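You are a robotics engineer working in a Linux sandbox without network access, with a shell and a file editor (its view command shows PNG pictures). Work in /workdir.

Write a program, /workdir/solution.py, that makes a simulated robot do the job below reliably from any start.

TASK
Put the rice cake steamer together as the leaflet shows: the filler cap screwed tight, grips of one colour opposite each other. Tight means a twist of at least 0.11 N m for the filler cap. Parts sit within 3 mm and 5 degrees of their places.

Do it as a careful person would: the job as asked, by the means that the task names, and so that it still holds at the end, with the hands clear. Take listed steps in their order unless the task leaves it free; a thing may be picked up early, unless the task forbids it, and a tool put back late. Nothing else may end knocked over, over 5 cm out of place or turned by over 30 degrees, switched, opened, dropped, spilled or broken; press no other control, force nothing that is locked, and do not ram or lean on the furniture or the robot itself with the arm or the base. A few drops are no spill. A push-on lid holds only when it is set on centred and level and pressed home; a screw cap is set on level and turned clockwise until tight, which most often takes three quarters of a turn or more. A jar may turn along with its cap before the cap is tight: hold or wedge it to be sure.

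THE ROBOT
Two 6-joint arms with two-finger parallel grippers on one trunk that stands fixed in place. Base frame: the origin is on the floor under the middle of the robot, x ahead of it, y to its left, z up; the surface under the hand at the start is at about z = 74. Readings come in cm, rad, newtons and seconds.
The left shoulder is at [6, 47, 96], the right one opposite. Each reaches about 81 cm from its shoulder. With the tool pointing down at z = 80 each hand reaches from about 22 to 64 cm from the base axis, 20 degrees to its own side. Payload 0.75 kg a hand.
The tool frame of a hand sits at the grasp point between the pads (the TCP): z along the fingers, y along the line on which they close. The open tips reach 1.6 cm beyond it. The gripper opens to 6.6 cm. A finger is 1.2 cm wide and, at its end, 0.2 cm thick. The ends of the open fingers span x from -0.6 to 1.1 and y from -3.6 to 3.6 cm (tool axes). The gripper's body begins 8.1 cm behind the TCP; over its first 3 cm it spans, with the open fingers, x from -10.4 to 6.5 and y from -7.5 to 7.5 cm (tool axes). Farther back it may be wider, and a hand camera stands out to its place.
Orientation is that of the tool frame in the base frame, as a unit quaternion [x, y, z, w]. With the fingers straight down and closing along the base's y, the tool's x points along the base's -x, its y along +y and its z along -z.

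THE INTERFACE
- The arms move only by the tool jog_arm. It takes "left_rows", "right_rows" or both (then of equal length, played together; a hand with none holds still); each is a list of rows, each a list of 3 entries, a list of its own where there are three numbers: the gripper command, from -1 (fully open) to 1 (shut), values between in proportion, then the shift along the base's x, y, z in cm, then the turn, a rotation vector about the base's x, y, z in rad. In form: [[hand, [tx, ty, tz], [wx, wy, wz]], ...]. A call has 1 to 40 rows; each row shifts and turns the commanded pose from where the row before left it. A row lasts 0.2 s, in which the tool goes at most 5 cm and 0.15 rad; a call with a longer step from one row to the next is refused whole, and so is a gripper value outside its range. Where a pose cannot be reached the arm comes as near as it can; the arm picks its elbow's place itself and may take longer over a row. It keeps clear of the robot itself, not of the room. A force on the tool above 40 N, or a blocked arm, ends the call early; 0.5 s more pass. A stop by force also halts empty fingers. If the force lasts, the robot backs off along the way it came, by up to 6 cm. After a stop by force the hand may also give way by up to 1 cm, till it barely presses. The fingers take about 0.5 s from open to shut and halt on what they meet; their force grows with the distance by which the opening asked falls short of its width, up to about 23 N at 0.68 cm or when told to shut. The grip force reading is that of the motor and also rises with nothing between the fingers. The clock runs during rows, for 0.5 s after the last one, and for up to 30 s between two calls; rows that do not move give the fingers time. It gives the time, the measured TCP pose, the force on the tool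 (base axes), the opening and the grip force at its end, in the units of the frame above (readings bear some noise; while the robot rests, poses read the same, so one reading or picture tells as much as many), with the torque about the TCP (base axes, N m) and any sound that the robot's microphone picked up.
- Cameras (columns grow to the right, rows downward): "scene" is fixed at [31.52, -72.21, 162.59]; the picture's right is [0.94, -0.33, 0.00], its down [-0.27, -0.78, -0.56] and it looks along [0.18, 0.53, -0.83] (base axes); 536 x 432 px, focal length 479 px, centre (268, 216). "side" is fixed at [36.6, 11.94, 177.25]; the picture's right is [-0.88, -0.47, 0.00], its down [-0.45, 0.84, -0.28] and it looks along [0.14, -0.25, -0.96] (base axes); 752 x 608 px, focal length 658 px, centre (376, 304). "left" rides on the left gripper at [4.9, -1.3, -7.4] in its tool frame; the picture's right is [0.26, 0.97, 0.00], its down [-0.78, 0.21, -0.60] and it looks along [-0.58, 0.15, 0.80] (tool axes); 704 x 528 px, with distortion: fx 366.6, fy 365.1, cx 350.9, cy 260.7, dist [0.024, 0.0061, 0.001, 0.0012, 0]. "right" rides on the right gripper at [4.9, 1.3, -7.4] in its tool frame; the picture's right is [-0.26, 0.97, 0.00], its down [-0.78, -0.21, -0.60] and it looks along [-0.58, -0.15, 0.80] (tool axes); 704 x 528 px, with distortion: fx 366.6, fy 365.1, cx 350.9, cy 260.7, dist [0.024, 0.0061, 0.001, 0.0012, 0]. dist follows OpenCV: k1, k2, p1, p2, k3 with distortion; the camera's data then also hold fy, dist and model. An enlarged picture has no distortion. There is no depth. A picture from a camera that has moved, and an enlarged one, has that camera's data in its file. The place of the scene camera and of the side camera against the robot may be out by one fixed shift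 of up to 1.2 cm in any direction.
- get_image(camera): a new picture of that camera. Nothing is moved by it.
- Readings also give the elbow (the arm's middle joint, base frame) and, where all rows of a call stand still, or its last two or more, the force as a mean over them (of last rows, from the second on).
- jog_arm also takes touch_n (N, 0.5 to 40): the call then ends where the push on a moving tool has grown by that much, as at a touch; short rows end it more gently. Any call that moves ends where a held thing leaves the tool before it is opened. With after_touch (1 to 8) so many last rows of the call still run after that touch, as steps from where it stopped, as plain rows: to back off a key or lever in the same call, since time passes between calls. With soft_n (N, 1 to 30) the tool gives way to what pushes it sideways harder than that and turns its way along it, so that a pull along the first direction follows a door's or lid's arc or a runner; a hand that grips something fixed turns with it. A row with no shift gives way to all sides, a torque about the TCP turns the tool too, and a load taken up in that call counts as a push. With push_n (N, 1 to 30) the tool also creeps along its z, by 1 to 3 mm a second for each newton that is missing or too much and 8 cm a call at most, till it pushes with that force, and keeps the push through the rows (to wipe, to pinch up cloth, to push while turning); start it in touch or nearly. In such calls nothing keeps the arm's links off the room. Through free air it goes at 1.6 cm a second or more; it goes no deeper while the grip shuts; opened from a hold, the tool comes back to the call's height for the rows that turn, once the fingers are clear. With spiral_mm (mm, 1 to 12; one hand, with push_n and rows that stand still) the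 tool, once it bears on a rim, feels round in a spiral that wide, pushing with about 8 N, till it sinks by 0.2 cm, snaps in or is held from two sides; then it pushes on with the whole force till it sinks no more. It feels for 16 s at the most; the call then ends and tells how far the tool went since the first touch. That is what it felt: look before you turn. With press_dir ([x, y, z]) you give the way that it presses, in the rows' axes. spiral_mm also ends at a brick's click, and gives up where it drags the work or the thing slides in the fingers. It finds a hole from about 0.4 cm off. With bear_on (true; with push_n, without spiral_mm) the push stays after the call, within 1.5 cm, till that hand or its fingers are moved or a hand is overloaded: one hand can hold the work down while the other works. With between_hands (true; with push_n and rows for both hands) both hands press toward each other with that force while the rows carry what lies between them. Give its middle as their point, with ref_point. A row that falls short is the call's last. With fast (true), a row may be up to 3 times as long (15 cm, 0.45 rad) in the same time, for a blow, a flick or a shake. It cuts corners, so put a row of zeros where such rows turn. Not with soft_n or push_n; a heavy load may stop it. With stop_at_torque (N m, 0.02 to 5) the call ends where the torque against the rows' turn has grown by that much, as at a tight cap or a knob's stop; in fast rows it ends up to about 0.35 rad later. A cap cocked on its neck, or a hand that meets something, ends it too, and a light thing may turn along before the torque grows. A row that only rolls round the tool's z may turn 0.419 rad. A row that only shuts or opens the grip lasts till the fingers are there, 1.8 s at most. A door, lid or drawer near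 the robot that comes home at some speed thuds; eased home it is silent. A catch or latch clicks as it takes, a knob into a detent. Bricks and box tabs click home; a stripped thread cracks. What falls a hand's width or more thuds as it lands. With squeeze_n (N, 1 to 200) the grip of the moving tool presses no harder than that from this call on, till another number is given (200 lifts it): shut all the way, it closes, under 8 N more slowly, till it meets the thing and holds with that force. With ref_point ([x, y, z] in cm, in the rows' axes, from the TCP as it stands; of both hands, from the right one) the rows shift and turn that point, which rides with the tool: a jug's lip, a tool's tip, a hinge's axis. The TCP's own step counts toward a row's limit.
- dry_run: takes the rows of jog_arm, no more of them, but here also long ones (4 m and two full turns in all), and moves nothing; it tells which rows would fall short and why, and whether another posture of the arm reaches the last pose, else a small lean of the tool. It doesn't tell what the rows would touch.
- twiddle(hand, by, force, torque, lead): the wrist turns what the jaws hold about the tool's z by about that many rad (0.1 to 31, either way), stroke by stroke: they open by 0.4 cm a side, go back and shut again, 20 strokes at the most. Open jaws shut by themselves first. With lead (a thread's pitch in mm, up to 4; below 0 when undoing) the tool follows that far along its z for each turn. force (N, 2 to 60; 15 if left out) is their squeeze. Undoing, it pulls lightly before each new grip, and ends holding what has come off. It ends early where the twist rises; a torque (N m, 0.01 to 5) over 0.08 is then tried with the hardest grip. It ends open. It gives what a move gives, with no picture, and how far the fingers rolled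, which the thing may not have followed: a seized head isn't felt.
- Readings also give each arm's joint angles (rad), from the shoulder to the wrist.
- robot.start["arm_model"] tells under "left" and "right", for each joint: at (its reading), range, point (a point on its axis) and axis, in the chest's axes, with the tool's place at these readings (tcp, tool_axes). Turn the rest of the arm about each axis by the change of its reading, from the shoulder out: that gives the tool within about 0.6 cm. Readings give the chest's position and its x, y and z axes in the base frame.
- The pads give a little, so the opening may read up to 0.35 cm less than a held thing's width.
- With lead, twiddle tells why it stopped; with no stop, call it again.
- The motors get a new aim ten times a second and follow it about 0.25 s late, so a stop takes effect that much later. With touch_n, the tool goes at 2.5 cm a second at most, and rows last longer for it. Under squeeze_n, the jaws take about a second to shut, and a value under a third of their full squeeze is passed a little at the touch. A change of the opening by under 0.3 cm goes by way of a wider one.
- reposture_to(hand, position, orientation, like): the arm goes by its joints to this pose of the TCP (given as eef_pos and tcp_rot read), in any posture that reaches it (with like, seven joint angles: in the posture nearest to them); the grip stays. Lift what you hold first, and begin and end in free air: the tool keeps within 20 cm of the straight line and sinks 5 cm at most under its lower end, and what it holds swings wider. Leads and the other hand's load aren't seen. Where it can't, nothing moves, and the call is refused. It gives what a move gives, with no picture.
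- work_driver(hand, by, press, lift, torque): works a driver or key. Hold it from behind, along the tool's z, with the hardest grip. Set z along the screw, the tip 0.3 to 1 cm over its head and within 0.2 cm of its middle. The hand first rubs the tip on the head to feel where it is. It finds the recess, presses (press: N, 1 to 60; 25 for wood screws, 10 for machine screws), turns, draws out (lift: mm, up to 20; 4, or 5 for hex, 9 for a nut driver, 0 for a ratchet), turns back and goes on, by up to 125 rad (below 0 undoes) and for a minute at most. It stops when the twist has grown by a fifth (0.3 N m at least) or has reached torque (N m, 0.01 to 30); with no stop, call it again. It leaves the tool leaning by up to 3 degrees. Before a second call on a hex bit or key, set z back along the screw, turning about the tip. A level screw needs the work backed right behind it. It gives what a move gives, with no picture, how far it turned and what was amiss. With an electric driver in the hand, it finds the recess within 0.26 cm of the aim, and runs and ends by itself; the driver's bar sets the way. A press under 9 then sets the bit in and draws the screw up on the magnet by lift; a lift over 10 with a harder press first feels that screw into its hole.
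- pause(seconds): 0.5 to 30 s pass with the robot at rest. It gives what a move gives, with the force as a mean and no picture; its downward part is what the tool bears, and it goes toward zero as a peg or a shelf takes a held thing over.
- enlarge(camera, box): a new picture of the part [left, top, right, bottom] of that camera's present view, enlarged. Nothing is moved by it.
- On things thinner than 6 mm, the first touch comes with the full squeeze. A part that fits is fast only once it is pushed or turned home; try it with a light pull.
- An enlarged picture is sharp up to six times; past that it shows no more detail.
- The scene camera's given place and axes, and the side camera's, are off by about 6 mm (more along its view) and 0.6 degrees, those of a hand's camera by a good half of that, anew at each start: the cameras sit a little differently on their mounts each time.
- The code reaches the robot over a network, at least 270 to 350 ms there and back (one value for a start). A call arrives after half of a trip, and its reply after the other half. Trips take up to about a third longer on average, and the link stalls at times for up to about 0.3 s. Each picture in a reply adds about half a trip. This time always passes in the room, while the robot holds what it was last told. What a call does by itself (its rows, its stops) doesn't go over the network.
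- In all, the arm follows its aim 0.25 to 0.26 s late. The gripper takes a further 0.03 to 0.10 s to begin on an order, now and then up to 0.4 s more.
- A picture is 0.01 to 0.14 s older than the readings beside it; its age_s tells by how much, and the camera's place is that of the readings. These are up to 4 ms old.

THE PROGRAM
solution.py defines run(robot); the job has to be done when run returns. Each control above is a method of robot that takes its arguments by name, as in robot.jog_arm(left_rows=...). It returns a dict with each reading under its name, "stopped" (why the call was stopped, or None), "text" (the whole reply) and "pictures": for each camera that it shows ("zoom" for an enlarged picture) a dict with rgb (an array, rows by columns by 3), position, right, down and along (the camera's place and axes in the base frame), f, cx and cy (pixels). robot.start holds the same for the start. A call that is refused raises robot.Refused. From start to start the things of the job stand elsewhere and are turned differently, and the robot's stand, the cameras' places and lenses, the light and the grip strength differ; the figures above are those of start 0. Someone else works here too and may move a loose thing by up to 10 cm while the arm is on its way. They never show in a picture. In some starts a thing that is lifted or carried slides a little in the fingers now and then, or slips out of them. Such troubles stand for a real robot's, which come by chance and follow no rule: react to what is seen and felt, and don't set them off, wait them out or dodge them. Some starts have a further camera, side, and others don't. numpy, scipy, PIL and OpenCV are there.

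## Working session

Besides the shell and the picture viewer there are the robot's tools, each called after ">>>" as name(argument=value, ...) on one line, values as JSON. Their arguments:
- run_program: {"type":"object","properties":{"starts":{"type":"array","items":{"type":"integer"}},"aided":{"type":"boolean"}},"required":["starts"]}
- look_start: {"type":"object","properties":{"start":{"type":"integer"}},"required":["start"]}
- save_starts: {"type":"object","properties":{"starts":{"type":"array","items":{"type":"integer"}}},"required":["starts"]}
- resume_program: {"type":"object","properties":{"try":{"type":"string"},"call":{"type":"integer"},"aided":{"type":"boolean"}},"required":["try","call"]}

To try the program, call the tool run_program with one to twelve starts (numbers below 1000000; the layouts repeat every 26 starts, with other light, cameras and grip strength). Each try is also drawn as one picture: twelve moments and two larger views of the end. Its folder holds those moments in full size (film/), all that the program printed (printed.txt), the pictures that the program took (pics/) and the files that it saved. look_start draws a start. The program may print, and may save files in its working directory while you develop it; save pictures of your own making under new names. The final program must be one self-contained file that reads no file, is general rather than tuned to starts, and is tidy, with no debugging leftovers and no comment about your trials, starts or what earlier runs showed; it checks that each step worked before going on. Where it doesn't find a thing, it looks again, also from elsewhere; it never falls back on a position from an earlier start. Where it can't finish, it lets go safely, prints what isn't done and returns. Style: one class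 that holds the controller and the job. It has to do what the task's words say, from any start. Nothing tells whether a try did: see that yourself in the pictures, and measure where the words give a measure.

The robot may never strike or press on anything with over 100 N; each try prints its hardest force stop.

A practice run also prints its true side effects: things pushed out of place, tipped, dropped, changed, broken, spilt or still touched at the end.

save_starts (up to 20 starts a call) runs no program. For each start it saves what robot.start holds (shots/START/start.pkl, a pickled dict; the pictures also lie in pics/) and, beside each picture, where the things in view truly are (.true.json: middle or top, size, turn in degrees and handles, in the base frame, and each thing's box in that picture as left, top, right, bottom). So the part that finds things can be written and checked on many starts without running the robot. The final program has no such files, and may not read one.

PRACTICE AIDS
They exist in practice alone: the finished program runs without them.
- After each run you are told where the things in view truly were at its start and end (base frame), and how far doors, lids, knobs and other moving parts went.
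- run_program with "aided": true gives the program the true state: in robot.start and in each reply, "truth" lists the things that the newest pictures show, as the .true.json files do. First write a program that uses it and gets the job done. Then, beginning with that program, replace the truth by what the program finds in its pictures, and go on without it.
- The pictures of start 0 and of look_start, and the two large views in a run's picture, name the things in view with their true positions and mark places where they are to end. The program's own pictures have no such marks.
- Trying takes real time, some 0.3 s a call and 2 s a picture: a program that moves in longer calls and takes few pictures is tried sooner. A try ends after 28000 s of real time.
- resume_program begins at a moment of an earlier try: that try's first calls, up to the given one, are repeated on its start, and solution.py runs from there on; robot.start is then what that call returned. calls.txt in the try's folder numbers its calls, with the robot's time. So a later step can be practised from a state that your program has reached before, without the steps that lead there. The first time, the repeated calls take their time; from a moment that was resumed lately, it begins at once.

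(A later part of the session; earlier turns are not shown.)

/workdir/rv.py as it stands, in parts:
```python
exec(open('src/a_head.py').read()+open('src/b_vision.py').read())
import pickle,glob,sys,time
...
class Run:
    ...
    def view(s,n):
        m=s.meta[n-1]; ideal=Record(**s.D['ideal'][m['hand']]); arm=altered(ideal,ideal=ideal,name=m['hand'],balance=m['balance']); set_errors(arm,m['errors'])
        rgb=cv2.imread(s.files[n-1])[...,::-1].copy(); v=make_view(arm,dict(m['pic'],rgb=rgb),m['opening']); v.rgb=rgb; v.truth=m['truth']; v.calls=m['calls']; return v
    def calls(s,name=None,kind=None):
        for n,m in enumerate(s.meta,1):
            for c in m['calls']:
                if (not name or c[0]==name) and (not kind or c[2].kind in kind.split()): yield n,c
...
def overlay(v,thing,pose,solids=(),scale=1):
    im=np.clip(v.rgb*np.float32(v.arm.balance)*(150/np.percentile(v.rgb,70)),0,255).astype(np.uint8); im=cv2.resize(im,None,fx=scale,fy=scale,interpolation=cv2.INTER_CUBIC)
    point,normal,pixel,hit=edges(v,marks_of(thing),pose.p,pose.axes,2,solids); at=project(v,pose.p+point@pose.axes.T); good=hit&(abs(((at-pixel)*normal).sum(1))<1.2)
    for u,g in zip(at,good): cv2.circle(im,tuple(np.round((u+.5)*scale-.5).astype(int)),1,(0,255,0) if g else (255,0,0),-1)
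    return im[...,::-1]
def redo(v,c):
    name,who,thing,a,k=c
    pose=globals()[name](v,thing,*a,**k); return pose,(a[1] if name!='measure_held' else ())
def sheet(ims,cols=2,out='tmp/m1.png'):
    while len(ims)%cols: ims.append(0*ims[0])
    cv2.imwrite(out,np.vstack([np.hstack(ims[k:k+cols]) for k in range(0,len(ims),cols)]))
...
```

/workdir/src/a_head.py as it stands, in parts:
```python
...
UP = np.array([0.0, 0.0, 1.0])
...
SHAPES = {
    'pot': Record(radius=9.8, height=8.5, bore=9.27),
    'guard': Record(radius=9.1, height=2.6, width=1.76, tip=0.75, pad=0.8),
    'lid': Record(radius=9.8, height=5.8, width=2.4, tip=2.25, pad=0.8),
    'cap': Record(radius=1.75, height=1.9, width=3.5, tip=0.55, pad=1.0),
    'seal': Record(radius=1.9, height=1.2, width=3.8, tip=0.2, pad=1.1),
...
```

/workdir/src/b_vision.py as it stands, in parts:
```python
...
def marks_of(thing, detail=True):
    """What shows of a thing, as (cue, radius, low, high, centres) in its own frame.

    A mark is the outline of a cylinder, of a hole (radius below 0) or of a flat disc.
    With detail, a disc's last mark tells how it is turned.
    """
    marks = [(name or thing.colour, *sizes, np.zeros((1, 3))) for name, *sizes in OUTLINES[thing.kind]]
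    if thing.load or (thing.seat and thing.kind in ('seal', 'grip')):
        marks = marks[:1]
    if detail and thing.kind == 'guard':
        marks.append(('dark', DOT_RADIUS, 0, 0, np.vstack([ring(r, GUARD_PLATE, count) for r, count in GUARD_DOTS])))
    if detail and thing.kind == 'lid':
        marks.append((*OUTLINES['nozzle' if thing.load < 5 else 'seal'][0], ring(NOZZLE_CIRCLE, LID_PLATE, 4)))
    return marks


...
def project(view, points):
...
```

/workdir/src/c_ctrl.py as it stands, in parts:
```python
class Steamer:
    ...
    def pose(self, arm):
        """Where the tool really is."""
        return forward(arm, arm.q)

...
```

```bash
cd /workdir; cat ev.py; grep -h "seated" runs/016_start{0,3,6,10,17}/log.txt | cut -c1-150; grep -h SETBACK runs/016_start10/log.txt | tail -12 | cut -c1-150; tail -22 runs/016_start10/log.txt | cut -c1-170
```

```text
exec(open('rv.py').read().split("if __name__")[0])
out={}; bad=[]
args=[a for a in sys.argv[1:] if '_start' in a]; kinds=' '.join(a for a in sys.argv[1:] if a not in args) or None
for d in args:
    R=Run(d); rows=[]; nseal=0
    for n,c in R.calls(None,kinds):
        th=c[2]
        if not hasattr(th,'load'):
            th.load=0
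            if th.capped: th.load=5 if len(c[3])>1 and sum(abs(s[4]-84.03)<.05 for s in c[3][1])>=4 else 1
        v=R.view(n); pose,S=redo(v,c); kind=th.kind; mid=pose.p+(pose.axes[:,2]-UP)*SHAPES[kind].height/2; f,t=true_of(v.truth,kind,mid)
        rows.append((c[0][8:] or 'see',kind,n,c[1],mid-f,pose.share,getattr(pose,'score',1),np.degrees(np.arccos(min(pose.axes[2,2],1)))-t,v.arm.name))
    g=np.nanmedian([r[4] for r in rows],0)*[1,1,0]
    for r in rows:
        out.setdefault(r[:2],[]).append((*(r[4]-g),*r[5:8]))
        if norm(r[4]-g)>.3 or r[5]<.5 or abs(r[7])>2: bad.append((d[4:],*r[:4],(r[4]-g).round(2),'sh %.2f sc %.2f lean %.1f'%r[5:8]))
for k,o in sorted(out.items()):
    o=np.array(o); print(*k,len(o),'mean',np.nanmean(o[:,:3],0),'sd',np.nanstd(o[:,:3],0),'share %.2f min %.2f score min %.2f lean sd %.1f'%(o[:,3].mean(),o[:,3].min(),o[:,4].min(),np.sqrt(np.nanmean(o[:,5]**2))))
for b in bad[:30]: print(*b)
326   #50 seated inspect guard (60.67 -50.89 78.70) chg (0.03 -0.07 0.10) err (-0.13 -0.49 0.10) lean 0.1/0.0 sh 0.90 n 572 sc 0.54 seen 0.86
553   #78 seated inspect lid (45.50 -72.13 81.66) chg (-0.01 -0.12 0.16) err (-0.00 -0.62 0.16) lean 0.2/0.0 sh 0.86 n 183 sc 0.75 seen 0.82
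376   #53 seated inspect guard (51.26 -11.58 78.66) chg (0.06 0.09 0.06) err (-0.04 0.01 0.06) lean 0.1/0.0 sh 0.92 n 580 sc 0.61 seen 0.80
552   #74 seated inspect lid (55.03 -37.17 81.54) chg (0.01 0.05 0.04) err (0.04 0.02 0.04) lean 0.1/0.0 sh 0.89 n 197 sc 0.85 seen 0.89
273   #45 seated inspect guard (54.74 -8.97 78.67) chg (0.06 -0.05 0.07) err (-0.06 0.03 0.07) lean 0.1/0.0 sh 0.90 n 564 sc 0.56 seen 0.80
441   #67 seated inspect lid (53.81 -38.75 81.63) chg (-0.01 0.03 0.13) err (-0.09 -0.04 0.13) lean 0.3/0.0 sh 0.92 n 197 sc 0.84 seen 0.83
263   #43 seated inspect guard (56.68 -14.57 78.59) chg (0.08 0.08 -0.01) err (-0.02 -0.17 -0.01) lean 0.1/0.0 sh 0.90 n 581 sc 0.62 seen 0.86
477   #69 seated inspect lid (55.90 -38.24 81.46) chg (0.04 0.02 -0.04) err (-0.01 -0.15 -0.04) lean 0.2/0.0 sh 0.93 n 188 sc 0.83 seen 0.88
631   #80 seated inspect cap (56.42 -37.66 83.50) chg (-0.00 0.01 -0.00) err (-0.08 -0.16 -0.05) lean 0.0/0.0 sh 0.97 n 38 
689   #88 seated inspect seal (61.43 -40.78 82.90) chg (0.02 0.01 0.07) err (-0.07 -0.18 -0.00) lean 0.0/0.0 sh 1.00 n 34 
747   #96 seated inspect seal (59.56 -32.68 82.85) chg (-0.00 0.01 0.02) err (-0.04 -0.18 -0.05) lean 0.0/0.0 sh 1.00 n 34 
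832   #106 seated inspect seal (53.46 -42.49 82.80) chg (-0.02 -0.01 -0.03) err (0.06 -0.19 -0.10) lean 0.0/0.0 sh 1.00 n 34 
911   #116 seated inspect seal (51.76 -34.05 82.87) chg (0.01 -0.00 0.04) err (-0.04 -0.15 -0.03) lean 0.0/0.0 sh 0.97 n 33 
973   #124 seated inspect tube (61.39 -40.41 84.03) chg (-0.04 -0.00 -0.00) err (-0.08 -0.22 -0.07) lean 0.7/0.0 sh 0.74 n 109 
1041   #132 seated inspect tube (59.74 -32.42 84.03) chg (-0.03 -0.02 -0.00) err (-0.11 -0.23 -0.07) lean 0.5/0.0 sh 0.83 n 123 
1107   #140 seated inspect tube (53.36 -42.13 84.13) chg (-0.04 -0.02 0.10) err (-0.14 -0.23 0.03) lean 1.0/0.0 sh 0.84 n 124 
1174   #148 seated inspect tube (51.70 -34.09 84.00) chg (-0.04 0.01 -0.03) err (-0.06 -0.19 -0.10) lean 0.5/0.0 sh 0.75 n 111 
1280   #161 seated inspect grip (61.45 -40.39 84.53) chg (-0.02 -0.03 0.50) err (0.05 0.01 0.48) lean 0.0/0.0 sh 0.65 n 40 
1283   #162 seated inspect grip (61.49 -40.33 84.58) chg (-0.03 -0.02 0.55) err (0.09 0.07 0.53) lean 0.0/0.0 sh 0.57 n 36 
1288   #163 seated inspect grip (61.49 -40.46 84.60) chg (0.03 -0.07 0.57) err (0.09 -0.06 0.55) lean 0.0/0.0 sh 0.73 n 46 
1321   #167 seated inspect grip (61.45 -40.42 84.48) chg (-0.03 -0.03 0.45) err (0.05 -0.02 0.43) lean 0.0/0.0 sh 0.65 n 40 
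1326   #168 seated inspect grip (61.48 -40.44 84.60) chg (0.02 -0.06 0.57) err (0.08 -0.04 0.55) lean 0.0/0.0 sh 0.73 n 46 
1331   #169 seated inspect grip (61.44 -40.34 84.61) chg (-0.01 -0.02 0.58) err (0.04 0.06 0.56) lean 0.0/0.0 sh 0.55 n 34 
1360   #173 seated inspect grip (61.39 -40.44 84.55) chg (0.00 -0.04 0.52) err (-0.01 -0.04 0.50) lean 0.0/0.0 sh 0.72 n 44 
1365   #174 seated inspect grip (61.48 -40.46 84.63) chg (0.03 -0.07 0.60) err (0.08 -0.06 0.58) lean 0.0/0.0 sh 0.75 n 47 
1370   #175 seated inspect grip (61.47 -40.36 84.64) chg (0.01 -0.01 0.61) err (0.07 0.04 0.59) lean 0.0/0.0 sh 0.55 n 34 
1392   #179 seated inspect grip (61.43 -40.42 84.56) chg (0.00 -0.05 0.53) err (0.03 -0.02 0.51) lean 0.0/0.0 sh 0.70 n 43 
1397   #180 seated inspect grip (61.49 -40.43 84.63) chg (0.03 -0.06 0.60) err (0.09 -0.03 0.58) lean 0.0/0.0 sh 0.74 n 46 
1401   #181 seated inspect grip (61.47 -40.36 84.62) chg (-0.00 -0.01 0.59) err (0.07 0.04 0.57) lean 0.0/0.0 sh 0.63 n 39 
1422   #185 seated inspect grip (61.42 -40.41 84.52) chg (-0.01 -0.04 0.49) err (0.02 -0.01 0.47) lean 0.0/0.0 sh 0.62 n 38 
1426   #186 seated inspect grip (61.51 -40.44 84.61) chg (0.03 -0.06 0.58) err (0.11 -0.04 0.56) lean 0.0/0.0 sh 0.73 n 46 
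1431   #187 seated inspect grip (61.46 -40.35 84.57) chg (-0.05 -0.02 0.54) err (0.06 0.05 0.52) lean 0.0/0.0 sh 0.54 n 34 
1453   #191 seated inspect grip (61.46 -40.41 84.50) chg (0.00 -0.04 0.47) err (0.06 -0.01 0.45) lean 0.0/0.0 sh 0.69 n 43 
1457   #192 seated inspect grip (61.45 -40.44 84.64) chg (0.03 -0.07 0.61) err (0.05 -0.04 0.59) lean 0.0/0.0 sh 0.75 n 47 
1462   #193 seated inspect grip (61.44 -40.34 84.65) chg (-0.00 -0.01 0.62) err (0.04 0.06 0.60) lean 0.0/0.0 sh 0.56 n 35 
1482   #197 seated inspect grip (61.41 -40.40 84.51) chg (-0.02 -0.04 0.48) err (0.01 0.00 0.46) lean 0.0/0.0 sh 0.55 n 34 
1487   #198 seated inspect grip (61.49 -40.45 84.65) chg (0.02 -0.06 0.62) err (0.09 -0.05 0.60) lean 0.0/0.0 sh 0.77 n 48 
1492   #199 seated inspect grip (61.47 -40.36 83.89) chg (-0.00 -0.02 -0.14) err (0.07 0.04 -0.16) lean 0.0/0.0 sh 0.61 n 38 
1559   #207 seated inspect grip (59.78 -32.31 84.00) chg (0.10 0.08 -0.03) err (-0.12 -0.11 -0.05) lean 0.0/0.0 sh 0.77 n 48 
1664   #220 seated inspect grip (53.34 -42.10 83.83) chg (-0.03 -0.03 -0.20) err (0.04 -0.20 -0.22) lean 0.0/0.0 sh 0.78 n 47 
1766   #233 seated inspect grip (51.72 -34.11 84.48) chg (-0.01 -0.07 0.45) err (0.12 -0.11 0.43) lean 0.0/0.0 sh 0.56 n 35 
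1770   #234 seated inspect grip (51.66 -34.07 84.82) chg (-0.06 -0.04 0.79) err (0.06 -0.07 0.77) lean 0.0/0.0 sh 0.20 n 12 
1774   #235 seated inspect grip (51.62 -34.17 84.67) chg (-0.06 -0.12 0.64) err (0.02 -0.17 0.62) lean 0.0/0.0 sh 0.63 n 39 
1790   #238 seated inspect grip (51.77 -34.01 84.48) chg (-0.02 -0.01 0.45) err (0.17 -0.01 0.43) lean 0.0/0.0 sh 0.60 n 38 
1795   #239 seated inspect grip (51.65 -34.16 84.62) chg (-0.07 -0.12 0.59) err (0.05 -0.16 0.57) lean 0.0/0.0 sh 0.56 n 34 
1799   #240 seated inspect grip (51.73 -34.10 84.55) chg (-0.00 -0.07 0.52) err (0.13 -0.10 0.50) lean 0.0/0.0 sh 0.56 n 35 
1813   #243 seated inspect grip (51.77 -34.02 84.48) chg (-0.02 -0.00 0.45) err (0.17 -0.02 0.43) lean 0.0/0.0 sh 0.68 n 42 
1818   #244 seated inspect grip (51.65 -34.15 84.61) chg (-0.07 -0.11 0.58) err (0.05 -0.15 0.56) lean 0.0/0.0 sh 0.51 n 31 
1821   #245 seated inspect grip (51.74 -34.11 84.54) chg (-0.00 -0.08 0.51) err (0.14 -0.11 0.49) lean 0.0/0.0 sh 0.56 n 35 
1836   #248 seated inspect grip (51.76 -34.02 84.47) chg (-0.01 -0.01 0.44) err (0.16 -0.02 0.42) lean 0.0/0.0 sh 0.63 n 39 
1840   #249 seated inspect grip (51.64 -34.18 84.62) chg (-0.08 -0.12 0.59) err (0.04 -0.18 0.57) lean 0.0/0.0 sh 0.51 n 31 
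1844   #250 seated inspect grip (51.71 -34.10 84.56) chg (-0.01 -0.07 0.53) err (0.11 -0.10 0.51) lean 0.0/0.0 sh 0.58 n 36 
1858   #253 seated inspect grip (51.76 -34.01 84.48) chg (-0.02 -0.01 0.45) err (0.16 -0.01 0.43) lean 0.0/0.0 sh 0.71 n 44 
1863   #254 seated inspect grip (51.65 -34.16 84.62) chg (-0.06 -0.11 0.59) err (0.05 -0.16 0.57) lean 0.0/0.0 sh 0.45 n 28 
1867   #255 seated inspect grip (51.75 -34.12 84.54) chg (-0.00 -0.07 0.51) err (0.15 -0.12 0.49) lean 0.0/0.0 sh 0.56 n 35 
1881   #258 seated inspect grip (51.75 -34.03 84.49) chg (-0.01 -0.01 0.46) err (0.15 -0.03 0.44) lean 0.0/0.0 sh 0.65 n 40 
1886   #259 seated inspect grip (51.63 -34.16 84.61) chg (-0.07 -0.12 0.58) err (0.03 -0.16 0.56) lean 0.0/0.0 sh 0.56 n 35 
1890   #260 seated inspect grip (51.71 -34.12 84.54) chg (-0.00 -0.08 0.51) err (0.11 -0.12 0.49) lean 0.0/0.0 sh 0.56 n 35 
1904   #263 seated inspect grip (51.78 -34.02 84.50) chg (-0.02 -0.01 0.47) err (0.18 -0.02 0.45) lean 0.0/0.0 sh 0.71 n 44 
1909   #264 seated inspect grip (51.65 -34.18 84.63) chg (-0.08 -0.12 0.60) err (0.05 -0.18 0.58) lean 0.0/0.0 sh 0.57 n 35 
1912   #265 seated inspect grip (51.73 -34.11 84.55) chg (-0.00 -0.07 0.52) err (0.13 -0.11 0.50) lean 0.0/0.0 sh 0.56 n 35 
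381   #55 seated inspect guard (45.51 -1.47 78.66) chg (-0.10 -0.04 0.06) err (0.11 -0.08 0.06) lean 0.1/0.0 sh 0.92 n 592 sc 0.62 seen 0.88
526   #73 seated inspect lid (55.12 -39.14 81.42) chg (-0.08 0.05 -0.08) err (0.02 0.05 -0.08) lean 0.2/0.0 sh 0.91 n 174 sc 0.77 seen 0.88
730   #89 seated inspect cap (55.33 -39.34 83.53) chg (-0.01 -0.00 0.03) err (-0.07 -0.04 -0.02) lean 0.0/0.0 sh 0.95 n 37 
832   #101 seated inspect seal (59.61 -35.15 82.91) chg (0.03 -0.02 0.08) err (0.01 -0.05 0.01) lean 0.0/0.0 sh 1.00 n 34 
1141   #138 seated inspect seal (60.34 -43.32 82.89) chg (-0.02 -0.03 0.06) err (-0.06 -0.02 -0.01) lean 0.0/0.0 sh 0.97 n 33 
1850   #222 seated inspect seal (51.83 -35.66 82.98) chg (0.01 -0.00 0.15) err (0.03 0.04 0.08) lean 0.0/0.0 sh 0.97 n 33 
2006   #243 seated inspect seal (52.27 -43.48 82.84) chg (0.00 0.02 0.01) err (0.07 0.02 -0.06) lean 0.0/0.0 sh 1.00 n 34 
2067   #251 seated inspect tube (60.14 -35.05 84.00) chg (-0.03 -0.01 -0.03) err (-0.03 0.04 -0.10) lean 0.7/0.0 sh 0.80 n 119 
2118   #259 seated inspect tube (60.39 -43.35 84.00) chg (-0.02 -0.01 -0.03) err (-0.09 -0.06 -0.10) lean 0.8/0.0 sh 0.82 n 122 
2177   #267 seated inspect tube (51.91 -35.39 84.00) chg (-0.04 -0.01 -0.03) err (-0.09 -0.01 -0.10) lean 1.0/0.0 sh 0.85 n 126 
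2232   #275 seated inspect tube (52.23 -43.55 83.99) chg (0.01 -0.01 -0.04) err (-0.05 0.03 -0.11) lean 0.7/0.0 sh 0.82 n 121 
2339   #288 seated inspect grip (60.10 -35.17 84.78) chg (-0.11 -0.03 0.75) err (0.10 0.03 0.73) lean 0.0/0.0 sh 0.56 n 34 
2342   #289 seated inspect grip (60.15 -35.22 84.74) chg (-0.08 -0.04 0.71) err (0.15 -0.02 0.69) lean 0.0/0.0 sh 0.55 n 34 
2345   #290 seated inspect grip (60.16 -35.24 84.67) chg (-0.05 -0.08 0.64) err (0.16 -0.04 0.62) lean 0.0/0.0 sh 0.70 n 44 
1384 SETBACK RuntimeError('the fingers missed the grip') []
1414 SETBACK RuntimeError('the fingers missed the grip') []
1445 SETBACK RuntimeError('the fingers missed the grip') []
1474 SETBACK RuntimeError('the fingers missed the grip') []
1774 SETBACK RuntimeError('the grip does not sit in its place') []
1781 SETBACK RuntimeError('the grip is not where it was') []
1803 SETBACK RuntimeError('the grip is not where it was') []
1826 SETBACK RuntimeError('the grip is not where it was') []
1849 SETBACK RuntimeError('the grip is not where it was') []
1871 SETBACK RuntimeError('the grip is not where it was') []
1894 SETBACK RuntimeError('the grip is not where it was') []
1917 SETBACK RuntimeError('the grip is not where it was') []
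1881   #258 see inspect lid (56.58 -37.24 81.50) chg (0.00 0.03 0.00) err (-0.02 -0.14 0.00) lean 0.0/0.0 sh 0.90 n 105 sc 0.91 seen 0.58
1881   #258 seated inspect grip (51.75 -34.03 84.49) chg (-0.01 -0.01 0.46) err (0.15 -0.03 0.44) lean 0.0/0.0 sh 0.65 n 40 
1886   #259 see inspect lid (56.54 -37.24 81.50) chg (-0.04 0.00 0.00) err (-0.06 -0.14 0.00) lean 0.0/0.0 sh 0.88 n 99 sc 0.92 seen 0.35
1886   #259 seated inspect grip (51.63 -34.16 84.61) chg (-0.07 -0.12 0.58) err (0.03 -0.16 0.56) lean 0.0/0.0 sh 0.56 n 35 
1890   #260 see inspect lid (56.54 -37.26 81.50) chg (-0.00 -0.02 0.00) err (-0.06 -0.16 0.00) lean 0.0/0.0 sh 0.89 n 93 sc 0.85 seen 0.55
1890   #260 seated inspect grip (51.71 -34.12 84.54) chg (-0.00 -0.08 0.51) err (0.11 -0.12 0.49) lean 0.0/0.0 sh 0.56 n 35 
1890   found (51.71 -34.12 84.54) (array([ 51.6 , -34.  ,  84.05]), 0)
1890 INSTALL right grip (51.71 -34.12 84.54) > (51.72 -34.04 84.53) tilt 0 swing -36 0 effort 4.8
1894   #261 see confirm grip (50.52 -33.30 84.48) chg (-1.19 0.82 -0.06) err (-1.08 0.70 0.43) lean 0.0/0.0 sh 0.22 n 19 sc 0.37 seen 0.76
1894 SETBACK RuntimeError('the grip is not where it was') []
1898 SEARCH grip (51.71 -34.12 84.54)
1904   #263 see inspect lid (56.62 -37.24 81.50) chg (0.08 0.02 0.00) err (0.02 -0.14 0.00) lean 0.0/0.0 sh 0.85 n 72 sc 0.90 seen 0.58
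1904   #263 seated inspect grip (51.78 -34.02 84.50) chg (-0.02 -0.01 0.47) err (0.18 -0.02 0.45) lean 0.0/0.0 sh 0.71 n 44 
1909   #264 see inspect lid (56.56 -37.26 81.50) chg (-0.06 -0.03 0.00) err (-0.04 -0.16 0.00) lean 0.0/0.0 sh 0.83 n 88 sc 0.85 seen 0.42
1909   #264 seated inspect grip (51.65 -34.18 84.63) chg (-0.08 -0.12 0.60) err (0.05 -0.18 0.58) lean 0.0/0.0 sh 0.57 n 35 
1912   #265 see inspect lid (56.56 -37.25 81.50) chg (0.00 0.01 0.00) err (-0.04 -0.15 0.00) lean 0.0/0.0 sh 0.91 n 97 sc 0.85 seen 0.55
1912   #265 seated inspect grip (51.73 -34.11 84.55) chg (-0.00 -0.07 0.52) err (0.13 -0.11 0.50) lean 0.0/0.0 sh 0.56 n 35 
1912   found (51.73 -34.11 84.55) (array([ 51.6 , -34.  ,  84.05]), 0)
1912 INSTALL right grip (51.73 -34.11 84.55) > (51.73 -34.04 84.53) tilt 0 swing -36 0 effort 4.8
1917   #266 see confirm grip (50.47 -33.32 84.48) chg (-1.26 0.79 -0.06) err (-1.13 0.68 0.43) lean 0.0/0.0 sh 0.20 n 18 sc 0.38 seen 0.76
1917 SETBACK RuntimeError('the grip is not where it was') []
1925 END real 3804
```

```bash
cd /workdir; python - <<'E'
s=open('src/b_vision.py').read()
s=s.replace("""        marks = marks[:1]
""","""        marks = marks[:1]
    if thing.seat and thing.kind == 'grip':
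        marks.append(('yellow', SHAPES['tube'].radius, *[SHAPES['grip'].height] * 2, np.zeros((1, 3))))
""")
open('src/b_vision.py','w').write(s)
E
cat > tmp/g1.py <<'E'
exec(open('rv.py').read().split("if __name__")[0])
ims=[]
for d in('016_start10','016_start17'):
    R=Run(d)
    for n,c in R.calls('measure_seated','grip'):
        if n in range(167,197) or n>240 and d[-1]=='0': continue
        v=R.view(n); pose,S=redo(v,c); print(n,c[2].colour,pose.p-c[2].p,'%.2f'%pose.share,pose.count)
        if n in(161,199,207,220,233,234,235,288):
            im=overlay(v,c[2],pose,S,3); u=(project(v,pose.p+2.7*UP)*3).astype(int); im=cv2.copyMakeBorder(im,200,200,200,200,0); ims.append(im[u[1]:u[1]+400,u[0]+25:u[0]+375])
sheet(ims,4)
E
python tmp/g1.py
```

```text
161 purple [-0.02 -0.03  0.  ] 0.55 45
162 purple [-0.04 -0.02  0.56] 0.48 40
163 purple [ 0.03 -0.07 -0.22] 0.69 53
197 purple [ 0.   -0.03 -0.01] 0.54 44
198 purple [ 0.02 -0.06 -0.16] 0.68 52
199 purple [ 0.   -0.01  0.62] 0.45 37
207 green [ 0.1   0.07 -0.1 ] 0.77 61
220 green [-0.03 -0.03 -0.25] 0.69 55
233 purple [-0.01 -0.07  0.05] 0.43 35
234 purple [-0.09 -0.05  0.76] 0.25 19
235 purple [-0.07 -0.12 -0.15] 0.56 44
238 purple [-0.03 -0.01 -0.31] 0.60 50
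239 purple [-0.08 -0.11  0.6 ] 0.48 37
240 purple [-0.01 -0.07  0.53] 0.50 41
288 purple [-0.09 -0.03  0.72] 0.51 40
289 purple [-0.08 -0.04  0.71] 0.45 37
290 purple [-0.05 -0.08 -0.06] 0.71 59
```

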